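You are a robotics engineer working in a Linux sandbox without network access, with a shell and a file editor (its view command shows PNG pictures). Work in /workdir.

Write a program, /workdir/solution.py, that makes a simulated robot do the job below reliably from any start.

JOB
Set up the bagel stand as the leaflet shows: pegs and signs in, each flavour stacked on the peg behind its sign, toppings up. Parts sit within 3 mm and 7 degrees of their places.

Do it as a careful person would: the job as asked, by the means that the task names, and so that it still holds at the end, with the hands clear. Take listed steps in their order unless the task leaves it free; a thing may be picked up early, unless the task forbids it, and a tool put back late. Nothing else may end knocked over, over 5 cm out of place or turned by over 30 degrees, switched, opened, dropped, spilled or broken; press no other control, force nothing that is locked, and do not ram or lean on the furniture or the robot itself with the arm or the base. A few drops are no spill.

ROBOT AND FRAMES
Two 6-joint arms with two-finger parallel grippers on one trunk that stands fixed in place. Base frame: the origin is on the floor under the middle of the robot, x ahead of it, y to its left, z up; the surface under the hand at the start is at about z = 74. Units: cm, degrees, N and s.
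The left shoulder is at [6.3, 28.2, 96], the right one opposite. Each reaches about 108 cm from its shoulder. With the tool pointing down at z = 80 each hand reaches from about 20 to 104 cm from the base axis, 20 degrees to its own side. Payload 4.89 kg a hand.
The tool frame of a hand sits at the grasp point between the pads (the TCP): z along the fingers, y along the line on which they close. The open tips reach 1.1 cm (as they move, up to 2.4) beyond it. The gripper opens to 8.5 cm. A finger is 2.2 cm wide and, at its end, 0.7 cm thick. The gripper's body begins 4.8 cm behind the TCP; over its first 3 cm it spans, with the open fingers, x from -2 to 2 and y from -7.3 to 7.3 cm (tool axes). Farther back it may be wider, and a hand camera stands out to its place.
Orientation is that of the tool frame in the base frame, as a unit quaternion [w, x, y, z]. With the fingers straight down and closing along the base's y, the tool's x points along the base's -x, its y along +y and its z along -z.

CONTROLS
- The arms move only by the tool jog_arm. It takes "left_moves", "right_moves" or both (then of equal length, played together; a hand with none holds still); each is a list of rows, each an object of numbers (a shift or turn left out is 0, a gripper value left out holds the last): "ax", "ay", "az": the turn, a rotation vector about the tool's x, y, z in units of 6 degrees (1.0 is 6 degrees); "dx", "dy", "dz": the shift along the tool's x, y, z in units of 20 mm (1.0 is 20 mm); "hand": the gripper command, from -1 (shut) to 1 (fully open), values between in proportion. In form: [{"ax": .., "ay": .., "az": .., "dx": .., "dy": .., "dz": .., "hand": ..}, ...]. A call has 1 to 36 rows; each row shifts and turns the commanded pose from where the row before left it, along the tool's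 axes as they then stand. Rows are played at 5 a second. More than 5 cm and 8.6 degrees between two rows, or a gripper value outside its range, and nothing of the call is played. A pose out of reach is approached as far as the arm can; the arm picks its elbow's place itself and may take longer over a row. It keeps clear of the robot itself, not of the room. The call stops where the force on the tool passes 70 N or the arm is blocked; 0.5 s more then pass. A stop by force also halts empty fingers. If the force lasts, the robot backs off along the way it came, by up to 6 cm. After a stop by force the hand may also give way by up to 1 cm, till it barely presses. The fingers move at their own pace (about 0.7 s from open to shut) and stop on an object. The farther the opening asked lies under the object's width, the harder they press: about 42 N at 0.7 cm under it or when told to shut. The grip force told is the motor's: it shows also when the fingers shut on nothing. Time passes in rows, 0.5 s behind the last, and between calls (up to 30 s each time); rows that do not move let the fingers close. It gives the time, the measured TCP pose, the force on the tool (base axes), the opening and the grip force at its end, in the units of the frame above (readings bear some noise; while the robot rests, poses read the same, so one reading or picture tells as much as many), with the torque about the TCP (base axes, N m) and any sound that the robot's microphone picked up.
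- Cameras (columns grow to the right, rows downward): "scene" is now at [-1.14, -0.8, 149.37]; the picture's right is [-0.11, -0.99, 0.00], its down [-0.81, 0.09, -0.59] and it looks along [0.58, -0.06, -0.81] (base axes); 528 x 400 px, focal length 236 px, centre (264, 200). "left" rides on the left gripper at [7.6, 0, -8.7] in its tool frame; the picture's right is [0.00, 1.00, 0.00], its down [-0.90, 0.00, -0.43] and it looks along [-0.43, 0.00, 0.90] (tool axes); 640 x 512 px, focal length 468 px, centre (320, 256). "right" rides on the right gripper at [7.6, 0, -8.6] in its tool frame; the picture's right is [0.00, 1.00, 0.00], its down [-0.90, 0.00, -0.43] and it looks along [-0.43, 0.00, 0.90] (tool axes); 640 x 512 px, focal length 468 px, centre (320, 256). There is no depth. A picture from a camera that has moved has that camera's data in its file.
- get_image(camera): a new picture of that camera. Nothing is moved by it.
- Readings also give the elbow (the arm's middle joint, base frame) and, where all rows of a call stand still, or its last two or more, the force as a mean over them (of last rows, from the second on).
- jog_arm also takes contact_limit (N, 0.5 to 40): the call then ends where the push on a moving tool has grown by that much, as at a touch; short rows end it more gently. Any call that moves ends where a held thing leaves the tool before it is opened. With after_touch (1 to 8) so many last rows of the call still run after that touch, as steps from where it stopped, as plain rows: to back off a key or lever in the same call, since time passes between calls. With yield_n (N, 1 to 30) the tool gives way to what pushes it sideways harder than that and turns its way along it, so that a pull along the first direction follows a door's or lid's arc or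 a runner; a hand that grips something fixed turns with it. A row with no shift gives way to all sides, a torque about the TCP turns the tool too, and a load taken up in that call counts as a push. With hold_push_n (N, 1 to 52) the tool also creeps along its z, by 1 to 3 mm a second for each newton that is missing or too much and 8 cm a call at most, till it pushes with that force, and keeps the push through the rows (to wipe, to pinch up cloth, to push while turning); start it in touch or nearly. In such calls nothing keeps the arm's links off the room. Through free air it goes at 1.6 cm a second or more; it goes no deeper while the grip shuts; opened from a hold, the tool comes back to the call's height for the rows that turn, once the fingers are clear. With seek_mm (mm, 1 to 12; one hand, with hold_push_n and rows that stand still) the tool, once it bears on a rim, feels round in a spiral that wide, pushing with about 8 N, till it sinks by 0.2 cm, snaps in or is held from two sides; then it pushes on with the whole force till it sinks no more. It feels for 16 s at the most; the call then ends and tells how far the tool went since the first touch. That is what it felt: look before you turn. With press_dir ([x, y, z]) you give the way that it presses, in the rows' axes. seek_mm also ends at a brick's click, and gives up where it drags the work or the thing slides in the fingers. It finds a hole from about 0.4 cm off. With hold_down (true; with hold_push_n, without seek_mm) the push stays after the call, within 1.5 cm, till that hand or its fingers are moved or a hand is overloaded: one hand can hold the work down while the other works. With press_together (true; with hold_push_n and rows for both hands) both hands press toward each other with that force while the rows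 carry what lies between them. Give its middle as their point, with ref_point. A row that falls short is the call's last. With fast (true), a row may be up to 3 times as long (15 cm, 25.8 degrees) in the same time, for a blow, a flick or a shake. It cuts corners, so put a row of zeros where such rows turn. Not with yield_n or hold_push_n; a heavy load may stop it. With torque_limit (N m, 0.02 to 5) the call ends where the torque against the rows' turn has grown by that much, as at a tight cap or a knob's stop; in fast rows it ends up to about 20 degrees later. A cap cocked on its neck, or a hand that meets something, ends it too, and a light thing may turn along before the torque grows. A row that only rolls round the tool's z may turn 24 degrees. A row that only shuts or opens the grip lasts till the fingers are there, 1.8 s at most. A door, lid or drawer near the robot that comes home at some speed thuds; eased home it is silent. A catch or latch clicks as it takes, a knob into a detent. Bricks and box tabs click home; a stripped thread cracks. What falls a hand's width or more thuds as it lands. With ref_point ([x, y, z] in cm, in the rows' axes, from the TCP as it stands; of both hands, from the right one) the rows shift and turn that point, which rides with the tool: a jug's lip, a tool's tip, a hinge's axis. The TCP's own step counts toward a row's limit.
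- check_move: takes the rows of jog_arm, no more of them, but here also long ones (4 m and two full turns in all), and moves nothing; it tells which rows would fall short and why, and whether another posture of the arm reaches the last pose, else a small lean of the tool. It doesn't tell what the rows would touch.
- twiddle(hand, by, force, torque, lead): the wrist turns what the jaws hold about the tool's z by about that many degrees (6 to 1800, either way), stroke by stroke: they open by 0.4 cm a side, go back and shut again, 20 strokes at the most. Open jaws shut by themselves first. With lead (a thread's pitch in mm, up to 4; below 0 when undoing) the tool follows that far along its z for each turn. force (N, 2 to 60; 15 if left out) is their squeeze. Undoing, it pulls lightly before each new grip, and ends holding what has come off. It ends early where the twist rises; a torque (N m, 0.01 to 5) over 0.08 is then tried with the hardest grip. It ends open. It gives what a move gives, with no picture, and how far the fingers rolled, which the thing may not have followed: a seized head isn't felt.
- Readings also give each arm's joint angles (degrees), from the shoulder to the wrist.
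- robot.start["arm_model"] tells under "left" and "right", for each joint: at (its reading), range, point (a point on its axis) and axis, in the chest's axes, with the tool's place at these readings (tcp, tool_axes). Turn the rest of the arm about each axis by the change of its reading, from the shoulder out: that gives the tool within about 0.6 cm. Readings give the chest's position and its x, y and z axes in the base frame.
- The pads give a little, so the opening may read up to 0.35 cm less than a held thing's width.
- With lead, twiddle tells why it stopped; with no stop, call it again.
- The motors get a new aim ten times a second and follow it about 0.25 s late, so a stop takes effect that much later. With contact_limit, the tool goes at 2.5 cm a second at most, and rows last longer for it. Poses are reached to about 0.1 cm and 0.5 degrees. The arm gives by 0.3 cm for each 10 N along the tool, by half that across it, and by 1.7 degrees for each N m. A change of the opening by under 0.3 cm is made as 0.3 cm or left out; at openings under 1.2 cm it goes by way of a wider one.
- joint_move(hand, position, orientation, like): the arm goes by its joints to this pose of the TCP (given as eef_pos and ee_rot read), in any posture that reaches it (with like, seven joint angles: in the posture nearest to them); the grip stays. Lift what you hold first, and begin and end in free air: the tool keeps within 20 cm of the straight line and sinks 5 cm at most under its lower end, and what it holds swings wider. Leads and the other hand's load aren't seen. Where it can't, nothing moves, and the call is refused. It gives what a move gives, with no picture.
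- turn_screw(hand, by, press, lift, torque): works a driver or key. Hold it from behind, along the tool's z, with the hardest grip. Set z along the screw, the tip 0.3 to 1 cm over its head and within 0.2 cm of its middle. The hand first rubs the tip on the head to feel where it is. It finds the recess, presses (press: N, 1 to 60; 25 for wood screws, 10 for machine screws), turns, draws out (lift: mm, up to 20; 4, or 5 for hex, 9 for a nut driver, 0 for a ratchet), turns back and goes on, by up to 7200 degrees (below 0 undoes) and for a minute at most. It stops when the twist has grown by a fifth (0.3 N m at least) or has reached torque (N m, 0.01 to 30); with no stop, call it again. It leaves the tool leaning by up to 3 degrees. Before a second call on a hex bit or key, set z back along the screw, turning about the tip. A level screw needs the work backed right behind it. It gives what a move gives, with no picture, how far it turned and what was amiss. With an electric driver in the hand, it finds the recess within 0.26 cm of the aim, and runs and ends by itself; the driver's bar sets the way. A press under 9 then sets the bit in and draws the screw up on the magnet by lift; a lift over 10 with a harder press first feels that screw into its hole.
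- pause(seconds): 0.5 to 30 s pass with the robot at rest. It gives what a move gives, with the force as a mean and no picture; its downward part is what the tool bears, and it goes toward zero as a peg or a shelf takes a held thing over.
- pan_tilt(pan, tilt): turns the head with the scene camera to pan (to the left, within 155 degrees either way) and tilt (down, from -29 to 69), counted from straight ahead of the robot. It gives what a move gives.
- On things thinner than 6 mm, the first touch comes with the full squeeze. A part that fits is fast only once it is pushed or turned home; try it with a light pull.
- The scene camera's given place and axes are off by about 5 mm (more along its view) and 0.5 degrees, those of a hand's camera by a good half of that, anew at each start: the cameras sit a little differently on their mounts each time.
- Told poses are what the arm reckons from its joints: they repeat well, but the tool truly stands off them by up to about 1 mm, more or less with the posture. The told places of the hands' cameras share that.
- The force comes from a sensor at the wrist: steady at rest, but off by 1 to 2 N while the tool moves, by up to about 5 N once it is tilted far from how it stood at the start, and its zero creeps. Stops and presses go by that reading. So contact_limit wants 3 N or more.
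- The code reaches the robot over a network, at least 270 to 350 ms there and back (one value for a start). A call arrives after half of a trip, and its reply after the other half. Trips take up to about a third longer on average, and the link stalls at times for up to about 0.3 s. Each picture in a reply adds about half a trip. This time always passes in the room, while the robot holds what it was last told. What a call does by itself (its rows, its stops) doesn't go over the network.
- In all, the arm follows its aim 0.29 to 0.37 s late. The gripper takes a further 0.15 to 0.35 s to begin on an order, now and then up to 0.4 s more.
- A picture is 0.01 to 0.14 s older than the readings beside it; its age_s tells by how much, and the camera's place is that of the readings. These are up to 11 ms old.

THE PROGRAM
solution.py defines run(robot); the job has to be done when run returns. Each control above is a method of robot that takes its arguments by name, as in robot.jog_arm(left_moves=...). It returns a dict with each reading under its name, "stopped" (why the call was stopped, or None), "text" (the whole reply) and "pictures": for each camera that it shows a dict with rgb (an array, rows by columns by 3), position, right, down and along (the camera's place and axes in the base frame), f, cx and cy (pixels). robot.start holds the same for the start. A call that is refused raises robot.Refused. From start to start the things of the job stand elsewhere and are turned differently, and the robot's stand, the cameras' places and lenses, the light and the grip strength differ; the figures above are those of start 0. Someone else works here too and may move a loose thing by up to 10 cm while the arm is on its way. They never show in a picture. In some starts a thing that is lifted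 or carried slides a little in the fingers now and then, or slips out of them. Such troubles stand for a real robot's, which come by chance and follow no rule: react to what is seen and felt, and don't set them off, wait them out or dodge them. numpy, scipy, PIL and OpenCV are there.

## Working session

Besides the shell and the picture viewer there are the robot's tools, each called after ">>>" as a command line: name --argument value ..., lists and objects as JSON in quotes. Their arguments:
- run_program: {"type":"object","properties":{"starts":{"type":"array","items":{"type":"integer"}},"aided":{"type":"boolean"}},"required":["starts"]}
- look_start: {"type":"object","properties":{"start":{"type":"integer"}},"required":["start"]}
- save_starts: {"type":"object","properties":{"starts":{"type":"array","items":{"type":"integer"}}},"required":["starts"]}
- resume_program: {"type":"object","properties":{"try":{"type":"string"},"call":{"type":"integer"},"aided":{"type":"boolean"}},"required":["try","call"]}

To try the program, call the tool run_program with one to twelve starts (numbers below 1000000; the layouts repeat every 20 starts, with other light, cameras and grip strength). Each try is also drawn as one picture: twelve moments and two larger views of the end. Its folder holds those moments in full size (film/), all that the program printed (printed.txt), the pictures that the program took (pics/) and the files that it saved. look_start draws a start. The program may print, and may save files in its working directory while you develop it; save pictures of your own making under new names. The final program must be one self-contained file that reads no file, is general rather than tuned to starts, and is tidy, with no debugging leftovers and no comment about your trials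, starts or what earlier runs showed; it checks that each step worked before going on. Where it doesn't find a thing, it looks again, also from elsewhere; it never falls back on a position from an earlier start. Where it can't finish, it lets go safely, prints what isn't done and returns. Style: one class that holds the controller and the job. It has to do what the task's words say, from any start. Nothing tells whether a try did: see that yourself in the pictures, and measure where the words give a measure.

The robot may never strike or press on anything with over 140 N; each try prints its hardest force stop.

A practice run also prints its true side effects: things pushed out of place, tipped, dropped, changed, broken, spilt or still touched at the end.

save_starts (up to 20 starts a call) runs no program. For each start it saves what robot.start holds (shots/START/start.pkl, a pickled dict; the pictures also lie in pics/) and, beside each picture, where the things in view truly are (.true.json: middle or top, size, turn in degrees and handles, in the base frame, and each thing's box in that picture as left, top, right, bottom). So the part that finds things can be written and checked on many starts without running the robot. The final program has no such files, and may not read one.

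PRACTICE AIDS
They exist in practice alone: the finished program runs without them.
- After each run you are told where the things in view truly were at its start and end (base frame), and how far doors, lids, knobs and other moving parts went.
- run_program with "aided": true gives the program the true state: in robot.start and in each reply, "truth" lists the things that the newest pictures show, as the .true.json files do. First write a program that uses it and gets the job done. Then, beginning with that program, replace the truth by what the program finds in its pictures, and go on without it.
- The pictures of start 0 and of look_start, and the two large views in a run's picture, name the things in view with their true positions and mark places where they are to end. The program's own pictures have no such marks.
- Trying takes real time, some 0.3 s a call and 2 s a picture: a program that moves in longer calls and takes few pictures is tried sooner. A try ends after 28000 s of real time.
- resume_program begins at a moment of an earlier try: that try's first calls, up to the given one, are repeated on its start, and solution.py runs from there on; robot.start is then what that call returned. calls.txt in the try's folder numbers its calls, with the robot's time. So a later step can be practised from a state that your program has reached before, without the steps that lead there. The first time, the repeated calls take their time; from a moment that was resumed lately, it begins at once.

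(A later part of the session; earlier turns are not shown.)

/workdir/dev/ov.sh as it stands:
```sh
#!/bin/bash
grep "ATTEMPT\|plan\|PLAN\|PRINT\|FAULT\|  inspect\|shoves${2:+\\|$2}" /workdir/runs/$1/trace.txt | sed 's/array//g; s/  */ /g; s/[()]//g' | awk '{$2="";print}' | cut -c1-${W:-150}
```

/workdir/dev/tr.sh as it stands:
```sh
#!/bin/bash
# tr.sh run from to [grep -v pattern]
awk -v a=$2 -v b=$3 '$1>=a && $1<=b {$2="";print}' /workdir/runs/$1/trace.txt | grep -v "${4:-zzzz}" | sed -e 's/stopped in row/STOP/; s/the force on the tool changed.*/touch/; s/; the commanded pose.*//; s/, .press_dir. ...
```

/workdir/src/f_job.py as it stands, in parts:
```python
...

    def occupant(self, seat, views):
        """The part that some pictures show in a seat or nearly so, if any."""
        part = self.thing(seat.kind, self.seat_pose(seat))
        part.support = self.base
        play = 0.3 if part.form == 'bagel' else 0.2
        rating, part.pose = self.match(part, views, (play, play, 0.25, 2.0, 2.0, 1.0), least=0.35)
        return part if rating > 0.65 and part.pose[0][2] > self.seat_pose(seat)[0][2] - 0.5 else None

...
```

```bash
cd /workdir; W=135 dev/ov.sh 030_start1 "occupant" | awk '/ATTEMPT/{next} {print}' | sed 's/\(plan [a-z]* [0-9.]* [a-zA-Z]*\).*/\1/; s/match //; s/occupant//' | head -110
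```

```text
36  plan left 1.20 seat
55  short peg  1.00 moved [-0.01 -0.02 -0.03] [-0.1 0. -0. ] err [ 0.13 -0.05 -0.03] tilt 0
56  plan left 1.25 seat
73  long peg  0.98 moved [ 0.01 -0.02 -0.02] [-0.1 -0.2 -0. ] err [ 0.16 0. -0.02] tilt 0
74  plan left 1.14 seat
93  short peg  0.98 moved [-0.01 -0.04 -0.01] [-0. -0.4 -0. ] err [ 0.17 0.06 -0.01] tilt 0
94  plan left 3.46 seat
113  FAULT drop at row 19 [55.44 -4.57 86.06]
124  flax bagel  0.06 moved [ 0.07 -0.07 0.01] [ 0. 0. -0.] err [ 0.78 -3.24 0.01] tilt 0
134  inspect flax bagel [54.85 -1.33 78.34] -> [54.9 , -1.35, 77.6 ], [-0., 0., 1.], 'err [ 0.1 0.05 -0. ] tilt 0'
135  plan left 3.79 seat
163  flax bagel  0.91 moved [-0.03 -0.06 -0.08] [ 0.1 -0.4 -0. ] err [ 0.04 -0.02 -0.08] tilt 0
164  plan left 1.07 seat
186  FAULT drop at row 22 [55.52 -4.55 86.14]
197  flax bagel  0.10 moved [-0.02 -0.05 0.06] [ 0. -0. 0.] err [ 0.2 -0.01 2.06] tilt 0
207  inspect flax bagel [59.17 5.05 81.56] -> [59.99, 6.02, 76.59], [ 0.97, 0.22, -0.07], 'err [ 0.19 0.02 -0.01] tilt 90'
208  plan left 8.02 seat
225  inspect flax bagel [60.01 5.95 75.68] -> [59.97, 6.04, 76.8 ], [1., 0., 0.], 'err [0.17 0.04 0.2 ] tilt 90'
226  plan left 11.50 seat
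239  inspect flax bagel [60.14 6. 74.96] -> [59.95, 6.02, 76.7 ], [ 0.89, 0.46, -0.01], 'err [0.15 0.02 0.1 ] tilt 90'
240  plan left 14.24 seat
257  inspect flax bagel [60.61 5.79 75.72] -> [59.96, 6.03, 76.8 ], [-0., -1., 0.], 'err [0.16 0.03 0.2 ] tilt 90'
258  plan left 4.77 ASIDE
289  inspect flax bagel [49.14 13.02 76.07] -> [49.47, 13.46, 75. ], [-0., 0., 1.], 'err [ 0.17 -0.04 0. ] tilt 0'
290  plan left 1.00 seat
324  flax bagel  0.85 moved [-0.06 -0.08 -0.08] [-0. 0. -0.] err [ 0.15 -0.02 -0.08] tilt 0
326  plan right 2.51 seat
335  FAULT drop at row 17 [55.56 -4.51 86.11]
346  flax bagel  0.37 moved [-0.06 0.05 -0.17] [ 0.4 0. -0. ] err [ 0.21 -0.06 1.83] tilt 0
356  inspect flax bagel [ 56.68 -10.37 76.11] -> [ 56.69, -10.33, 76.07], [ 0.67, -0.01, -0.74], 'err [ 0.09 0.07 -0.13] tilt 139'
358  plan left 7.14 ASIDE
394  inspect flax bagel [47.66 13.05 76.84] -> [49.46, 11.08, 75. ], [-0., -0., 1.], 'err [ 0.16 -0.02 0. ] tilt 0'
395  plan left 1.01 seat
422  flax bagel  0.88 moved [-0.11 0.04 -0.04] [-0.1 -0. 0. ] err [ 0.17 -0.01 -0.04] tilt 0
423  plan left 3.26 seat
444  sesame bagel  0.84 moved [-0.12 -0.11 -0.04] [ 0.3 -0.4 -0. ] err [ 0.09 0.02 -0.04] tilt 0
445  plan left 3.38 seat
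456  FAULT drop at row 23 [46.71 -5.18 88.1 ]
467  sesame bagel  0.89 moved [ 0.08 -0.48 0.02] [-0.6 0. 0. ] err [0.11 0.05 0.02] tilt 0
468  plan left 3.41 seat
493  sesame bagel  0.91 moved [ 0.07 -0.08 -0.03] [-0.4 -0.7 0. ] err [ 0.09 0.05 -0.03] tilt 0
495  plan right 1.57 seat
519  FAULT drop at row 18 [46.69 -5.17 88.09]
530  sesame bagel  0.22 moved [ 0.09 -0.08 0.03] [-0.1 0.1 -0. ] err [ 0.21 -0.43 2.03] tilt 0
540  inspect sesame bagel [ 48.29 -11.1 76.26] -> [ 48.37, -11.19, 76.09], [ 0.57, 0.26, -0.78], 'err [ 0.07 0.01 -0.01] tilt 144'
541  plan right 10.28 ASIDE
554  PRINT sesame bagel: the sesame bagel did not come along
570  inspect sesame bagel [ 48.18 -11.24 76.08] -> [ 48.13, -11.23, 76.11], [-0.46, -0.44, -0.77], 'err [ 0.13 -0.03 0.01] tilt 143'
571  plan right 9.93 ASIDE
610  inspect sesame bagel [38.74 17.61 75.02] -> [38.9 , 17.72, 75. ], [-0., -0., -1.], 'err [0.1 0.02 0. ] tilt 180'
611  plan left 8.66 ASIDE
642  inspect sesame bagel [37.22 17.61 75.24] -> [37.18, 17.62, 75. ], [-0., 0., -1.], 'err [ 0.08 0.02 -0. ] tilt 180'
643  plan left 9.10 ASIDE
674  inspect sesame bagel [37.25 14.56 75.27] -> [37.27, 14.61, 75. ], [-0., -0., -1.], 'err [0.17 0.01 0. ] tilt 180'
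675  plan left 8.59 ASIDE
708  inspect sesame bagel [40.21 13.11 75.21] -> [40.19, 13.18, 75. ], [ 0., -0., -1.], 'err [ 0.09 -0.02 -0. ] tilt 180'
709  plan left 8.10 ASIDE
740  inspect sesame bagel [38.74 13.12 75.2 ] -> [38.72, 13.17, 75. ], [ 0., -0., -1.], 'err [ 0.12 -0.03 0. ] tilt 180'
741  plan left 8.28 ASIDE
768  inspect sesame bagel [40.24 16.09 75.11] -> [40.21, 16.1 , 75. ], [-0., -0., -1.], 'err [0.11 0. 0. ] tilt 180'
769  plan left 8.27 ASIDE
802  inspect sesame bagel [40.2 16.11 75.15] -> [40.15, 16.11, 75. ], [-0., -0., -1.], 'err [ 0.15 0.01 -0. ] tilt 180'
803  plan left 3.40 seat
814  FAULT drop at row 21 [37.89 -5.73 86.11]
825  beetroot bagel  0.18 moved [-0.17 0.02 0.06] [0. 0.1 0. ] err [-0.69 -1.65 -1.54] tilt 90
835  inspect beetroot bagel [38.75 -4.31 77.43] -> [38.61, -4.22, 79.15], [ 0.83, -0.55, -0.05], 'err [ 0.11 -0.12 -0.05] tilt 90'
837  plan right 9.08 seat
860  beetroot bagel  0.84 moved [ 0.22 -0.03 -0.06] [ 0.6 -0.1 0. ] err [ 0.06 0.01 -0.06] tilt 0
862  beetroot bagel  0.85 moved [ 0.2 -0.02 -0.04] [ 0.3 -0.2 0. ] err [ 0.07 -0. -0.04] tilt 0
863  plan right 1.09 seat
882  FAULT drop at row 19 [37.95 -5.77 86.1 ]
893  beetroot bagel  0.14 moved [ 0.05 -0.07 -0.02] [-0. 0.1 -0. ] err [-0.1 -0.03 1.98] tilt 0
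905  inspect beetroot bagel [35.94 -4.51 78.12] -> [38.05, -7.2 , 81.15], [ 0.07, -0.99, 0.08], 'err [-0.05 -1.4 3.55] tilt 0'
906  plan right 5.09 seat
917  beetroot bagel  0.15 moved [ 0.01 -0.05 -0.01] [-0. 0.1 -0. ] err [-0.15 0. 1.99] tilt 0
929  inspect beetroot bagel [38.02 -7.24 76. ] -> None
948  inspect beetroot bagel [ 38.53 -11.24 76.38] -> None
970  inspect beetroot bagel [66.24 7.74 75.9 ] -> None
979  inspect beetroot bagel [66.23 -6.23 75.9 ] -> None
980  plan right 2.43 seat
1000  PRINT beetroot bagel: the beetroot bagel slipped out
1010  beetroot bagel  0.23 moved [ 0.13 0.09 -0.04] [0.1 0.1 0. ] err [0.07 0.14 1.96] tilt 0
1020  inspect beetroot bagel [38.35 -4.43 81.56] -> [37.77, -4.93, 83.48], [0.69, 0.2 , 0.69], 'err [ 0.17 -0.03 -0.02] tilt 43'
1021  plan right 2.27 seat
1041  beetroot bagel  0.42 moved [-0.09 -0.15 0.02] [-0. -0. -0.] err [-0.15 -0.08 2.02] tilt 0
1043  beetroot bagel  0.21 moved [ 0.09 -0.14 0.01] [-0.1 -0. 0. ] err [ 0.07 -0.13 2.01] tilt 0
1047  beetroot bagel  0.18 moved [ 0.16 -0.02 0.03] [ 0.1 0. -0. ] err [0.1 0.02 2.03] tilt 0
1057  inspect beetroot bagel [39.49 -4.64 79.51] -> [38.3 , -5.22, 83.62], [ 0.23, -0.75, 0.62], 'err [0.1 0.08 0.02] tilt 47'
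1058  plan right 2.55 seat
1079  beetroot bagel  0.30 moved [ 0.01 -0.15 0.08] [-0. -0. 0.] err [ 0.05 -0.09 2.08] tilt 0
1081  beetroot bagel  0.24 moved [ 0. -0.11 0.06] [-0. 0.2 -0. ] err [ 0.05 -0.07 2.06] tilt 0
1085  beetroot bagel  0.21 moved [ 0.09 0.09 -0.04] [ 0.2 -0. -0. ] err [0.13 0.13 1.96] tilt 0
1095  inspect beetroot bagel [39.2 -4.5 81.28] -> [38.49, -4.76, 83.77], [0.69, 0.52, 0.5 ], 'err [0.09 0.04 0.07] tilt 57'
1096  plan right 2.75 seat
1129  beetroot bagel  0.18 moved [-0.05 0.01 -0.05] [ 0.1 0. -0. ] err [-0.02 0.04 1.95] tilt 0
1131  beetroot bagel  0.15 moved [ 0.01 -0.13 0.04] [ 0. -0. -0.] err [ 0.06 -0.09 2.04] tilt 0
1135  beetroot bagel  0.14 moved [ 0.01 -0.1 0.02] [ 0.1 0. -0. ] err [ 0.05 -0.06 2.02] tilt 0
1145  inspect beetroot bagel [ 38.32 -12.6 75.51] -> [ 38.39, -12.6 , 75. ], [ 0., 0., -1.], 'err [ 0.49 -6.8 -2.6 ] tilt 0'
1149  plan right 10.37 ASIDE
1172  inspect beetroot bagel [ 37.25 -43.87 75.2 ] -> [ 37.25, -43.84, 75. ], [ 0., -0., -1.], 'err [ -0.65 -38.04 -2.6 ] tilt 0'
1173  plan right 9.97 ASIDE
1208  inspect beetroot bagel [ 37.23 -43.85 75.16] -> [ 37.29, -43.76, 75. ], [ 0., 0., -1.], 'err [ -0.61 -37.96 -2.6 ] tilt 0'
1209  plan right 10.08 ASIDE
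1234  inspect beetroot bagel [ 37.18 -42.35 75.26] -> [ 37.13, -42.28, 75. ], [-0., 0., -1.], 'err [ -0.77 -36.48 -2.6 ] tilt 0'
1235  plan right 2.21 seat
1260  flax sign  1.00 moved [-0.05 -0.03 -0.11] [-0.2 0.1 -0.3] err [ 0.07 -0.02 -0.11] tilt 0
1262  plan left 2.00 seat
1313  inspect sesame sign [52.17 13.18 76.87] -> [52.04, 12.91, 74.2 ], [-0., -1., -0.], 'err [0.14 0.01 0. ] tilt 90'
1314  plan left 5.82 seat
1332  sesame sign  1.00 moved [-0.03 0.01 0.04] [-0.1 0.3 0. ] err [0.12 0.02 0.04] tilt 0
```

```bash
cd /workdir; dev/ov.sh 030_start1 | grep ASIDE | head -12; W=150 dev/tr.sh 030_start1 611 634 "look\|match\|detect"; grep -h "slipped\|did not come" runs/0*/trace.txt | wc -l; grep "left the tool\|leaves the\|has left\|slipped" runs/0*/trace.txt | grep jog | cut -c1-260 | head -30
```

```text
258  plan left 4.77 ASIDE [ 59.37 6.14 77.82 -5.63 -30.02 0. 69.11] [ 49.7 13.96 76.7 -47.63 27.5 0. 60. ]
358  plan left 7.14 ASIDE [ 56.83 -9.97 77.18 -17.88 6.94 0. -90.3 ] [ 48.18 12.28 77.46 47.63 27.5 -0. -60. ]
541  plan right 10.28 ASIDE [ 48.63 -11.52 77.19 16.5 12.99 -0. 67.65] [ 46.47 15.05 76.25 -21.65 12.5 0. 60. ]
571  plan right 9.93 ASIDE [ 48.11 -11.99 77.02 39.82 -1.27 0. -71.82] [38.72 17.62 76.33 0. -0. 0. 60. ]
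611  plan left 8.66 ASIDE [38.71 17.73 76.37 0.69 11.98 -0. -3.31] [36.98 17.62 76.57 0. 10. -0. 0. ]
643  plan left 9.10 ASIDE [ 37.03 17.72 76.37 6.45 10.12 -0. -32.51] [ 37.01 14.74 76.57 5. 8.66 -0. -30. ]
675  plan left 8.59 ASIDE [ 37.27 14.61 76.18 0. 0. -0. -25.83] [ 40.22 13.12 76.33 0. -0. 0. -30. ]
709  plan left 8.10 ASIDE [ 40.19 13.18 76.18 0. 0. -0. -29.83] [ 38.72 13.12 76.33 0. -0. 0. -30. ]
741  plan left 8.28 ASIDE [38.72 13.17 76.18 0. 0. -0. 2.69] [40.22 16.12 76.33 0. -0. 0. 0. ]
769  plan left 8.27 ASIDE [40.21 16.1 76.18 0. 0. -0. -7.11] [40.22 16.12 76.33 0. -0. 0. 0. ]
1149  plan right 10.37 ASIDE [ 38.34 -12.78 76.37 -11.5 3.41 0. 73.47] [ 36.99 -43.83 76.57 0. 10. -0. 0. ]
1173  plan right 9.97 ASIDE [ 37.57 -44.01 76.46 16.94 31.76 -0. -28.08] [ 37.51 -44. 76.65 17.5 30.31 -0. -30. ]
611  plan left 8.66 ASIDE [38.71 17.73 76.37 0.69 11.98 -0. -3.31] [36.98 17.62 76.57 0. 10. -0. 0. ]
612  jog l 13 [40.47 17.59 84.84] w 6.64 0.0 F [ 0. -0.3 -0.5]
614  jog l 3 [39.2 17.72 79.04] w 6.64 0.0 F [ 0.1 -0.4 -0.4]
615  top sesame bagel p93 0.013 seen 1.00 halves 13 16 z [-0. 0. -1.]
616  jog l 6 [38.63 17.76 76.2 ] w 6.64 0.1 F [ 0.3 -0.1 -0.5] {'contact_limit': 5}
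618  jog l 5 [38.63 17.77 76.21] w 5.45 0.0 F [ 0.1 -0.4 -0.3]
621  jog l 5 [38.63 17.77 76.21] w 5.92 0.1 F [ 0.3 0. -0.1]
622  jog l 5 [38.63 17.77 76.21] w 5.45 0.1 F [ 0.3 -0.2 -0.4]
625  jog l 5 [38.63 17.77 76.21] w 5.84 0.0 F [ 0.2 0. -0.7]
626  jog l 5 [38.63 17.77 76.21] w 5.36 1.0 F [ 0. -0.2 -0.3]
629  jog l 4 [38.59 17.77 78.8 ] w 5.36 0.7 F [ 0. -0.4 -1.2]
630  jog l 4 [36.86 17.67 78.51] w 5.36 1.1 F [ 0.4 -0.2 -0.8]
631  jog l 5 [36.91 17.61 76.44] w 5.36 0.8 F [ 0.2 -0.3 -0.6] {'contact_limit': 5}
632  jog l 5 [36.89 17.6 76.42] w 6.36 0.1 F [ 0.1 -0.5 0. ]
633  jog l 3 [37.22 17.63 78.41] w 6.36 0.2 F [-0.1 -0.1 -1. ]
634  jog l 2 [38.24 17.57 84.33] w 6.36 0.0 F [-0.1 0.1 -1.2]
21
runs/014_start0/trace.txt: 135  293.3     jog r 5 [ 64.97 -27.88  76.64] w 5.28 0.0 F [-0.7  0.3  0.7]  stopped in row 5 (right hand): the held thing left the tool; the commanded pose is now the measured one 
runs/014_start0/trace.txt: 195  406.2     jog r 5 [ 56.43 -29.8   76.75] w 5.28 0.0 F [-0.2  0.4  0.6]  stopped in row 5 (right hand): the held thing left the tool; the commanded pose is now the measured one 
runs/016_start1/trace.txt: 297  584.2     jog r 5 [ 61.94 -30.41  76.72] w 6.16 1.1 F [-0.5 -1.1 -0.4]  stopped in row 5 (right hand): the held thing left the tool; the commanded pose is now the measured one 
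runs/016_start10/trace.txt:  98  224.1     jog l 5 [58.12 19.34 76.51] w 5.16 0.0 F [ 0.3 -0.7  0.6]  stopped in row 5 (left hand): the held thing left the tool; the commanded pose is now the measured one 
runs/016_start10/trace.txt: 268  555.2     jog r 20 [49.31 20.61 80.62] w 4.97 0.1 F [-0.4  0.2 -0.8]  stopped in row 1 (right hand): the held thing left the tool; the commanded pose is now the measured one 
runs/016_start10/trace.txt: 290  602.3     jog l 5 [49.32 20.72 76.49] w 5.53 0.0 F [ 0.3 -0.6  0.9]  stopped in row 5 (left hand): the held thing left the tool; the commanded pose is now the measured one 
runs/016_start10/trace.txt: 293  609.0     jog l 5 [49.34 20.73 76.48] w 5.36 0.8 F [0.5 0.4 2.5]  stopped in row 5 (left hand): the held thing left the tool; the commanded pose is now the measured one 
runs/016_start13/trace.txt:  91  186.1     jog r 5 [ 71.99 -20.91  76.69] w 5.68 0.0 F [ 0.1 -0.4 -0.8]  stopped in row 5 (right hand): the held thing left the tool; the commanded pose is now the measured one 
runs/016_start13/trace.txt: 282  555.8     jog l 5 [ 56.21 -28.61  76.6 ] w 5.16 20.1 F [-0.6  0.1  0.3]  stopped in row 5 (left hand): the held thing left the tool; the commanded pose is now the measured one 
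runs/017_start1/trace.txt: 162  318.4     jog l 5 [48.79 30.32 76.78] w 6.16 2.0 F [ 1.2  0.  -0.5]  stopped in row 5 (left hand): the held thing left the tool; the commanded pose is now the measured one 
runs/017_start7/trace.txt: 370  745.8     jog r 22 [ 53.87 -20.22  84.26] w 5.48 0.0 F [ 0.3 -0.2 -0.5]  stopped in row 8 (right hand): the held thing left the tool; the commanded pose is now the measured one 
runs/018_start14/trace.txt: 248  556.7     jog l 5 [72.82 18.76 76.82] w 6.21 0.0 F [0.4 0.5 0. ]  stopped in row 5 (left hand): the held thing left the tool; the commanded pose is now the measured one 
runs/018_start14/trace.txt: 251  563.5     jog l 5 [72.83 18.77 76.84] w 5.37 0.2 F [0.6 0.5 0.1]  stopped in row 5 (left hand): the held thing left the tool; the commanded pose is now the measured one 
runs/018_start14/trace.txt: 254  570.3     jog l 5 [72.85 18.77 76.84] w 5.88 0.0 F [ 0.2  0.6 -0.5]  stopped in row 5 (left hand): the held thing left the tool; the commanded pose is now the measured one 
runs/018_start14/trace.txt: 654 1467.8     jog r 5 [ 54.32 -28.13  76.86] w 5.28 0.1 F [-0.8 -0.1  0.8]  stopped in row 5 (right hand): the held thing left the tool; the commanded pose is now the measured one 
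runs/018_start14/trace.txt: 659 1479.3     jog r 5 [ 54.33 -28.14  76.85] w 5.01 0.1 F [-1.2 -0.4  0.8]  stopped in row 5 (right hand): the held thing left the tool; the commanded pose is now the measured one 
runs/018_start14/trace.txt: 765 1747.1     jog r 5 [41.58 -2.07 82.88] w 5.55 1.7 F [-0.9 -0.1  1. ]  stopped in row 5 (right hand): the held thing left the tool; the commanded pose is now the measured one 
runs/018_start14/trace.txt: 982 2281.4     jog r 14 [41.55 -2.12 81.93] w 5.01 2.5 F [-0.7 -0.3 -0.2] {'contact_limit': 5} stopped in row 14 (right hand): the held thing left the tool; the commanded pose is now the measured one 
runs/018_start15/trace.txt: 227  486.4     jog l 5 [ 50.25 -32.34  76.51] w 5.27 1.7 F [ 0.3  0.  -0.2]  stopped in row 5 (left hand): the held thing left the tool; the commanded pose is now the measured one 
runs/018_start15/trace.txt: 288  612.4     jog r 5 [ 59.05 -31.67  76.66] w 5.4 0.2 F [-0.3 -0.2  0.3]  stopped in row 5 (right hand): the held thing left the tool; the commanded pose is now the measured one 
runs/018_start16/trace.txt: 257  559.0     jog r 5 [47.65 19.47 76.98] w 5.31 0.4 F [ 1.  -0.2  1.7]  stopped in row 5 (right hand): the held thing left the tool; the commanded pose is now the measured one 
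runs/018_start7/trace.txt: 284  638.5     jog r 5 [ 61.39 -39.33  76.68] w 5.44 1.9 F [-0.1  0.   0.3]  stopped in row 5 (right hand): the held thing left the tool; the commanded pose is now the measured one 
runs/018_start7/trace.txt: 285  640.3     jog r 5 [ 61.36 -39.34  76.71] w 6.22 0.0 F [-0.3 -0.3  0.1]  stopped in row 5 (right hand): the held thing left the tool; the commanded pose is now the measured one 
runs/024_start14/trace.txt: 136  319.4     jog l 5 [80.91 20.61 76.72] w 5.28 2.5 F [ 1.1 -0.7 -0.9]  stopped in row 5 (left hand): the held thing left the tool; the commanded pose is now the measured one 
runs/024_start17/trace.txt: 130  251.6     jog l 5 [57.23 29.84 76.46] w 5.45 0.0 F [-0.2 -0.5  0. ]  stopped in row 5 (left hand): the held thing left the tool; the commanded pose is now the measured one 
runs/024_start17/trace.txt: 360  687.5     jog r 35 [53.05 17.45 84.68] w 5.0 0.0 F [ 0.1 -0.1  0.3]  stopped in row 17 (right hand): the held thing left the tool; the commanded pose is now the measured one 
runs/024_start18/trace.txt:  44   97.8     jog r 19 [77.85  4.79 88.44] w 0.0 31.1 F [-0.1 -0.5  0.6]  stopped in row 4 (right hand): the held thing left the tool; the commanded pose is now the measured one 
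runs/024_start19/trace.txt: 111  222.1     jog l 5 [59.08 26.68 76.81] w 5.54 0.0 F [ 0.4 -1.6 -1.4]  stopped in row 5 (left hand): the held thing left the tool; the commanded pose is now the measured one 
runs/024_start19/trace.txt: 140  278.3     jog l 5 [71.75 18.13 76.76] w 5.58 0.1 F [-0.3 -0.2 -0.1]  stopped in row 5 (left hand): the held thing left the tool; the commanded pose is now the measured one 
runs/024_start19/trace.txt: 257  506.5     jog r 5 [ 55.82 -36.89  76.59] w 5.3 1.5 F [ 0.5 -0.9  1.5]  stopped in row 5 (right hand): the held thing left the tool; the commanded pose is now the measured one 
```

```bash
cd /workdir; ls; ls -d tries/* 2>/dev/null | tail -12; wc -l src/*.py; cat build.sh; cat dev/ov.sh; cat dev/tr.sh
```

```text
build.sh
dev
pics
runs
shots
solution.py
src
start0
view
  187 src/a_head.py
  205 src/b_motion.py
  286 src/c_vision.py
  337 src/d_find.py
  171 src/e_plan.py
  329 src/f_job.py
 1515 total
#!/bin/bash
# build.sh [dev [python line]]
cd /workdir
cat src/[a-f]_*.py > solution.py
if [ "$1" = dev ]; then python3 - "$2" <<'P'
import sys
open('/workdir/solution.py','a').write(open('/workdir/dev/hook.py').read().replace('#FAULTS#',sys.argv[1]))
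P
fi
python3 -c "import ast;ast.parse(open('/workdir/solution.py').read())"
#!/bin/bash
grep "ATTEMPT\|plan\|PLAN\|PRINT\|FAULT\|  inspect\|shoves${2:+\\|$2}" /workdir/runs/$1/trace.txt | sed 's/array//g; s/  */ /g; s/[()]//g' | awk '{$2="";print}' | cut -c1-${W:-150}
#!/bin/bash
# tr.sh run from to [grep -v pattern]
awk -v a=$2 -v b=$3 '$1>=a && $1<=b {$2="";print}' /workdir/runs/$1/trace.txt | grep -v "${4:-zzzz}" | sed -e 's/stopped in row/STOP/; s/the force on the tool changed.*/touch/; s/; the commanded pose.*//; s/, .press_dir.*]}//; s/<attempt<fill//' | cut -c1-${W:-170}
```

```bash
cd /workdir; cat src/a_head.py src/b_motion.py
```

```text
"""Sets up the bagel stand: pegs first, then the three stacks, then the signs.

Lengths are in cm and angles in degrees. A pose is a pair (position, rotation matrix).
"""
import itertools
from types import SimpleNamespace as Record

import cv2
import numpy as np
from scipy.ndimage import gaussian_filter1d
from scipy.spatial.transform import Rotation

X, Y, Z = np.eye(3)
DOWN = np.diag([-1.0, 1.0, -1.0])
SIDES = {'left': 1, 'right': -1}
TABLE = 74.0

# Form, size, colour and spread of the colour of every kind of thing. A colour is (warmth, pinkness,
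# lightness): OPPONENT applied to the logarithms of red, green and blue, with the marble as white.
OPPONENT = np.array([[1, 0, -1], [1 / 2, -1, 1 / 2], [1 / 3, 1 / 3, 1 / 3]], np.float32)
GREY, HUED, GLOSSY = (0.1, 0.045, 0.25), (0.1, 0.045, 0.45), (0.15, 0.028, 0.45)
KINDS = {
    'base': ('box', (26.0, 11.6, 2.6), (0.0, 0.0, 5.1), GREY),
    'rack': ('box', (25.2, 7.4, 1.8), (0.68, -0.05, 4.7), HUED),
    'tray': ('tray', (26.0, 17.0, 1.2), (-0.12, 0.0, 4.55), GREY),
    'leaflet': ('sheet', (40.0, 0.4, 4.0), (0.1, -0.03, 5.0), GREY),
    'long peg': ('peg', (1.2, 1.2, 11.2), (0.58, -0.06, 4.75), HUED),
    'short peg': ('peg', (1.2, 1.2, 9.2), (0.58, -0.06, 4.75), HUED),
    'flax bagel': ('bagel', (5.6, 5.6, 2.0), (0.52, -0.005, 4.5), HUED),
    'sesame bagel': ('bagel', (5.6, 5.6, 2.0), (0.67, -0.1, 5.05), HUED),
    'beetroot bagel': ('bagel', (5.6, 5.6, 2.0), (0.5, 0.25, 4.85), HUED),
    'flax sign': ('sign', (5.6, 0.4, 4.6), (0.5, 0.05, 4.2), GLOSSY),
    'sesame sign': ('sign', (5.6, 0.4, 4.6), (0.72, -0.17, 4.9), HUED),
    'beetroot sign': ('sign', (5.6, 0.4, 4.6), (0.54, 0.41, 4.55), HUED),
}

# The base's frame has its origin in the middle of the slab and its slots toward -y.
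PITCH, SOCKET_Y, SLOT_Y, BASE_TOP, HOLE_DEPTH = 8.8, 2.0, -4.4, 1.3, 1.6
RACK_PITCH, RACK_PEG_Y, RACK_SIGN_Y, RACK_FLOOR = 9.0, 2.1, -2.3, -0.3
TRAY_RIM, TRAY_FLOOR = 0.45, -0.2

# The leaflet is found by its lower edge; a leaning box round and behind it is kept clear of.
LEAFLET_LEAN, LEAFLET_ROOM, LEAFLET_MIDDLE = 13, (46.0, 30.0, 42.0), (0.0, 14.0, 10.0)

# How each form of part is taken: extra opening of the fingers, how far the gripped point lies
# from their tips, the gap they keep to the surface, the stand-off of the last look, and the
# step in which leans of the hand are tried.
HANDLING = {
    'peg': Record(spare=1.8, depth=2.6, gap=0.0, standoff=5.3, pitch=15),
    'bagel': Record(spare=1.0, depth=0.75, gap=0.25, standoff=2.8, pitch=12),
    'sign': Record(spare=1.1, depth=1.3, gap=0.0, standoff=3.3, pitch=7.5),
}

# The leaflet: from left to right, each peg with its flavour and the number of bagels.
COLUMNS = (('short peg', 'flax', 3), ('long peg', 'sesame', 4), ('short peg', 'beetroot', 3))


class BagelStand:
    """Controls the robot and does the job."""

    def __init__(self, robot):
        self.robot = robot
        self.reply = robot.start
        self.random = np.random.default_rng(0)
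        self.contours = {kind: self.contour(*KINDS[kind][:2]) for kind in KINDS}
        self.marks, self.stacked = self.contour('marks', None), self.contour('stacked', None)
        self.arms = {hand: Record(offset=np.zeros(3), camera_shift=np.zeros(3), camera_turn=np.eye(3),
                                  white=np.zeros(3), parked=False, load=None) for hand in SIDES}
        for hand, arm in self.arms.items():
            arm.aim = self.pose(hand)
        self.things = []
        self.picks = []
        self.misses = 0
        self.base = None

    # ------------------------------------------------------------------ geometry

    @staticmethod
    def turn(vector):
        """Rotation matrix of a rotation vector in degrees."""
        return Rotation.from_rotvec(vector, degrees=True).as_matrix()

    @staticmethod
    def angles(matrix):
        """Rotation vector, in degrees, of a rotation matrix."""
        return Rotation.from_matrix(matrix).as_rotvec(degrees=True)

    @staticmethod
    def chain(first, second):
        """The pose `second`, given in the frame `first`, in the frame that `first` is given in."""
        return first[0] + first[1] @ second[0], first[1] @ second[1]

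    @staticmethod
    def invert(pose):
        return -pose[1].T @ pose[0], pose[1].T

    @staticmethod
    def thing(kind, pose):
        form, size = KINDS[kind][:2]
        return Record(kind=kind, form=form, size=np.array(size), pose=pose, support=None, placed=False)

    def tool(self, yaw, pitch=0.0):
        """Orientation of a hand that points down, turned by yaw and then pitched."""
        return self.turn(yaw * Z) @ self.turn(pitch * Y) @ DOWN

    def pose(self, hand):
        w, x, y, z = self.reply[hand + '_ee_rot']
        position = np.array(self.reply[hand + '_eef_pos']) + self.arms[hand].offset
        return position, Rotation.from_quat([x, y, z, w]).as_matrix()

    @staticmethod
    def tip(opening):
        """How far the finger tips reach beyond the TCP."""
        return np.interp(opening, [0.0, 4.0, 5.3, 6.6, 8.5], [2.4, 2.2, 2.0, 1.7, 1.1])

    @staticmethod
    def bearing(hand, position):
        """Direction from an arm's shoulder to a place; the wrist's range is centred on it."""
        return np.degrees(np.arctan2(position[1] - 28.2 * SIDES[hand], position[0] - 6.3))

    @staticmethod
    def distance(thing, points):
        """Signed distance of points from a thing's surface."""
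        local = (points - thing.pose[0]) @ thing.pose[1]
        outside = np.abs(local) - thing.size / 2
        rounding = thing.size[2] / 2 if thing.form == 'bagel' else 0.0
        if thing.form in ('peg', 'bagel'):
            radial = np.hypot(local[..., 0], local[..., 1]) - thing.size[0] / 2
            outside = np.stack([radial, outside[..., 2]], -1) + rounding
        gap = np.linalg.norm(np.maximum(outside, 0), axis=-1) + np.minimum(outside.max(-1), 0) - rounding
        if thing.form == 'tray':
            gap = np.maximum(gap, np.minimum(-outside[..., :2].max(-1) - TRAY_RIM, local[..., 2] - TRAY_FLOOR))
        return gap

    @staticmethod
    def extent(part, direction):
        """How far a part reaches from its middle in a direction, given in its own frame."""
        shares, half = np.abs(direction), part.size / 2
        if part.form == 'bagel':
            return (half[0] - half[2]) * np.hypot(*shares[:2]) + half[2]
        if part.form == 'peg':
            return half[0] * np.hypot(*shares[:2]) + half[2] * shares[2]
        return shares @ half

    def floor(self, position):
        """Height of the table, tray, rack or base under a place."""
        for thing in self.things:
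            if thing.form in ('box', 'tray'):
                if np.all(np.abs((position - thing.pose[0]) @ thing.pose[1])[:2] < thing.size[:2] / 2):
                    return thing.pose[0][2] + (TRAY_FLOOR if thing.form == 'tray' else thing.size[2] / 2)
        return TABLE

    def vacant(self, kind, positions):
        """Whether a part could have its middle at each of some places."""
        room = positions[..., 2] - TABLE
        for thing in self.things:
            if thing.form == 'box':
                room = np.minimum(room, self.distance(thing, positions))
            elif thing.form == 'sheet':
                room = np.minimum(room, self.distance(thing, positions) + 2)
        return room > min(KINDS[kind][1]) / 2 - 0.25

    def rests(self, part):
        """Whether a part in its pose touches something that could bear it."""
        points, _, _, tube, _ = self.contours[part.kind]
        points = part.pose[0] + points @ part.pose[1].T
        height = part.pose[0][2] - self.extent(part, part.pose[1][2]) - TABLE
        gaps = [(self.distance(thing, points) - tube).min() for thing in self.others(part)]
        return height > -0.45 and min(height, *gaps) < 0.45

    def others(self, thing):
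        return [other for other in self.things if other is not thing]

    def parts(self, but=None):
        return [other for other in self.others(but) if other.form in HANDLING]

    def loose(self, kind):
        return [thing for thing in self.things if thing.kind == kind and not thing.placed]

    def shift(self, fixture, pose):
        """Gives a thing a new pose, along with what is seated in it."""
        change = self.chain(pose, self.invert(fixture.pose))
        fixture.pose = pose
        for thing in self.things:
            if thing.support is fixture:
                thing.pose = self.chain(change, thing.pose)

    # ------------------------------------------------------------------ moving

    def split(self, hand, pose):
        """A tool pose as position, lean and yaw: numbers that can be interpolated."""
        position, rotation = pose
        axis = np.cross(-Z, rotation[:, 2])
        lean = axis / (np.linalg.norm(axis) + 1e-9) * np.degrees(np.arctan2(np.linalg.norm(axis), -rotation[2, 2]))
        middle = self.bearing(hand, position)
        yaw = self.angles(self.turn(-middle * Z) @ self.turn(-lean) @ rotation @ DOWN)[2]
        return np.r_[position, lean, middle + yaw]

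    def join(self, values):
        return values[..., :3], self.turn(values[..., 3:6]) @ self.turn(values[..., 6:] * Z) @ DOWN

    @staticmethod
    def between(first, last, step, angle):
        """Split poses in even steps from after the first to the last."""
        change = last - first
        count = int(np.ceil(max(np.linalg.norm(change[:3]) / step, np.linalg.norm(change[3:]) / angle, 1)))
        return first + np.linspace(1 / count, 1, count)[:, None] * change

    def rows(self, hand, way, step, angle, rests):
        """Rows that lead from the hand's aim through the poses of `way`."""
        rows, now = [], self.arms[hand].aim
        for pose in way:
            first, last = self.split(hand, now), self.split(hand, pose)
            if rows and np.abs(last - first).max() < 0.02:
                continue
            rows += [{'dx': 0.0} for _ in range(rests if rows else 0)]
            for following in zip(*self.join(self.between(first, last, step, angle))):
                shift, turn = self.chain(self.invert(now), following)
                rows.append(dict(zip(('dx', 'dy', 'dz', 'ax', 'ay', 'az'),
                                     np.r_[shift / 2, self.angles(turn) / 6].tolist())))
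                now = following
        return rows

    def jog(self, hand, rows, **options):
        arm = self.arms[hand]
        self.reply = self.robot.jog_arm(**{hand + '_moves': rows}, **options)
        if arm.load:
            arm.load.pose = self.chain(self.pose(hand), arm.load.hold)
        if self.reply['stopped']:
            arm.aim = self.pose(hand)
        return self.reply['stopped']

    def move(self, hand, *way, step=4.0, opening=None, **options):
        """Moves through the given poses; tells why it was stopped, if it was."""
        rows = self.rows(hand, way, step, 7.5, 2)
        if opening is not None:
            rows[0]['hand'] = opening / 4.25 - 1
        self.arms[hand].parked = False
        for first in range(0, len(rows), 36):
            if self.jog(hand, rows[first:first + 36], **options):
                return self.reply['stopped']
        # Rows count from the commanded pose, which is not told: keep an estimate of it.
        share = 1.0 if np.any(np.greater(self.miss(hand, way[-1]), (0.25, 1.2))) else 0.45
        self.arms[hand].aim = self.join(share * self.split(hand, self.pose(hand))
                                        + (1 - share) * self.split(hand, way[-1]))
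        return None

    def miss(self, hand, pose):
        """By what length and angle the hand is off a pose."""
        shift, turn = self.chain(self.invert(self.pose(hand)), pose)
        return np.linalg.norm(shift), np.linalg.norm(self.angles(turn))

    def settle(self, hand, pose, step=2.0):
        """Brings the hand to a pose in free air, closely."""
        for _ in range(3):
            shift, turn = self.miss(hand, pose)
            if shift < 0.1 and turn < 0.7:
                return
            self.move(hand, pose, step=step)
        if np.any(np.greater(self.miss(hand, pose), (0.4, 2.0))):
            raise RuntimeError('the %s hand did not get to its place' % hand)

    def grip(self, hand, opening):
        rows = [{'hand': opening / 4.25 - 1} for _ in range(5)]
        if self.jog(hand, rows):
            self.jog(hand, rows)

    def squeeze(self, hand):
        """The force with which the fingers press; a light one is the mean of three readings."""
        forces = [self.reply[hand + '_finger_force']]
        while len(forces) < 3 and forces[0] < 1.6:
            self.reply = self.robot.pause(seconds=0.5)
            forces.append(self.reply[hand + '_finger_force'])
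        return np.mean(forces)

    def holding(self, hand):
        """Whether a hand has its load. A bagel is held so lightly that it may take a look to tell."""
        load = self.arms[hand].load
        if self.reply[hand + '_finger_force'] > 0.35 or self.squeeze(hand) > 0.25:
            return self.reply[hand + '_grip_width'] > 0.5
        return load.form == 'bagel' and self.match(load, [self.look(hand)], (0.25, 0.25, 0.25, 0, 0, 0))[0] > 0.6

    @staticmethod
    def backed(pose, length):
        """A tool pose drawn back along the fingers."""
        return pose[0] - length * pose[1][:, 2], pose[1]

    @staticmethod
    def raised(pose, height):
        return pose[0] + height * Z, pose[1]

    def body(self, opening, load=None):
        """Balls (x, y, z, radius) in the tool frame that fill the hand and what it carries."""
        tip, half = self.tip(opening), opening / 2
        balls = [(0, 0, -6.8, 2), (0, 0, -11, 4), (0, 0, -16, 4.5), (0, 0, -23, 6.5), (5, 0, -10.5, 2.3)]
        for side in (-1, 1):
            balls += [(x, side * (half + y), tip, 0) for x in (-1.1, 0, 1.1) for y in (0, 0.7)]
            balls += [(x, side * (half + radius), tip - back, radius) for x in (-0.6, 0.6)
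                      for back, radius in ((0.7, 0.45), (1.5, 0.6), (2.5, 0.75), (3.6, 0.85))]
            balls += [(0, side * (half + 1), tip - 5.2, 1.8), (0, side * (2.8 + 0.3 * opening), -6.4, 2),
                      (0, side * 2.2, -6.8, 2), (7.6, side * 1.8, -9.4, 2.4)]
        if load is None:
            return np.array(balls)
        points, _, _, tube, _ = self.contours[load.kind]
        return np.vstack([balls, np.c_[load.hold[0] + points @ load.hold[1].T, tube]])

    def overhang(self, rotation, opening):
        """How far the hand reaches below its TCP when it is turned so."""
        balls = self.body(opening)
        return (balls[:, 3] - balls[:, :3] @ rotation[2]).max()

    @staticmethod
    def wrist(hand, poses):
        """For tool poses: three points from the wrist to the forearm's end, how far the arm is
        stretched and how far the last joint is rolled."""
        positions, rotations = poses
        pivot = np.array([6.0, 42.0 * SIDES[hand], 96.0])
        hub = positions - 24.2 * rotations[..., 2] - pivot
        aside = np.arcsin(np.minimum(13.4 / np.hypot(hub[:, 0], hub[:, 1]), 1))
        heading = np.arctan2(hub[:, 1], hub[:, 0]) + SIDES[hand] * aside
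        across = np.c_[-np.sin(heading), np.cos(heading), 0 * heading]
        link = np.cross(rotations[..., 2], across)
        link /= np.linalg.norm(link, axis=1, keepdims=True)
        joint = hub - 10 * link
        stretch = np.sqrt(np.maximum((joint ** 2).sum(1) - 13.4 ** 2, 0))
        roll = np.degrees(np.arccos(np.clip(-(link * rotations[..., 0]).sum(1), -1, 1)))
        return (pivot + joint)[:, None] + SIDES[hand] * across[:, None] * [[0], [6.5], [13]], stretch, roll

    def clearance(self, hand, poses, balls, things):
        """Least gap between the hand and the table or the things, for each of the tool poses."""
        centres = poses[0][:, None] + balls[:, :3] @ poses[1].swapaxes(1, 2)
        centres = np.concatenate([centres, self.wrist(hand, poses)[0]], 1)
        gap = centres[..., 2] - TABLE
        for thing in things:
            gap = np.minimum(gap, self.distance(thing, centres))
        return (gap - np.r_[balls[:, 3], 7.5, 6.5, 7.5]).min(1)

    def route(self, hand, goal, balls, corners):
        """A way to a pose over the given corners, each leg as low as it is clear."""
        first, last = self.split(hand, self.arms[hand].aim), self.split(hand, goal)
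        places = np.array([first[:2], *corners, last[:2]])
        lengths = np.cumsum(np.r_[0, np.linalg.norm(np.diff(places, axis=0), axis=1) + 1e-3])
        stops = first + (lengths / lengths[-1])[:, None] * (last - first)
        stops[:, :2], stops[1:-1, 2] = places, min(first[2], last[2])
        way = []
        for ends in zip(stops, stops[1:]):
            ends = np.array(ends)
            for height in np.arange(ends[:, 2].min(), 125):
                ends[:, 2] = np.maximum(ends[:, 2], height)
                leg = np.vstack([ends[:1], self.between(*ends, 1.2, 6.0)])
                if self.clearance(hand, self.join(leg), balls, self.things).min() > 1.2:
                    break
            way += [self.join(end) for end in ends]
        return way + [goal]

    def travel(self, hand, goal, opening=None, corners=()):
        """Takes the hand, with what it carries, over everything to a pose."""
        arm = self.arms[hand]
        widest = max(self.reply[hand + '_grip_width'], opening or 0)
        for _ in range(3):
            way = self.route(hand, goal, self.body(widest, arm.load), corners)
            stopped = self.move(hand, *way, opening=opening)
            if arm.load and not self.holding(hand):
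                raise RuntimeError('the %s slipped out' % arm.load.kind)
            if not stopped:
                return
            corners = ()
            self.move(hand, self.raised(self.pose(hand), 2))
        raise RuntimeError('the %s arm was stopped: %s' % (hand, stopped))

    def reachable(self, hand, way):
        try:
            reply = self.robot.check_move(**{hand + '_moves': self.rows(hand, way, 30.0, 40.0, 0)})
        except self.robot.Refused:
            return False
        return 'fall short' not in reply['text']

    def park(self, hand):
        if not self.arms[hand].parked:
            self.travel(hand, (np.array([42.0, 50.0 * SIDES[hand], 106.0]), DOWN), opening=8.5)
            self.arms[hand].parked = True

    def use(self, hand):
        """Gets the other arm out of this one's way."""
        self.park('right' if hand == 'left' else 'left')

    def hand_for(self, position):
        """The hand that is best placed to look at a spot; near the middle, the one at work."""
        bias = sum(SIDES[hand] for hand, arm in self.arms.items() if not arm.parked)
        margin = 12 if position[0] < 65 else 2
        return 'left' if position[1] + margin * bias > 0 else 'right'
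```

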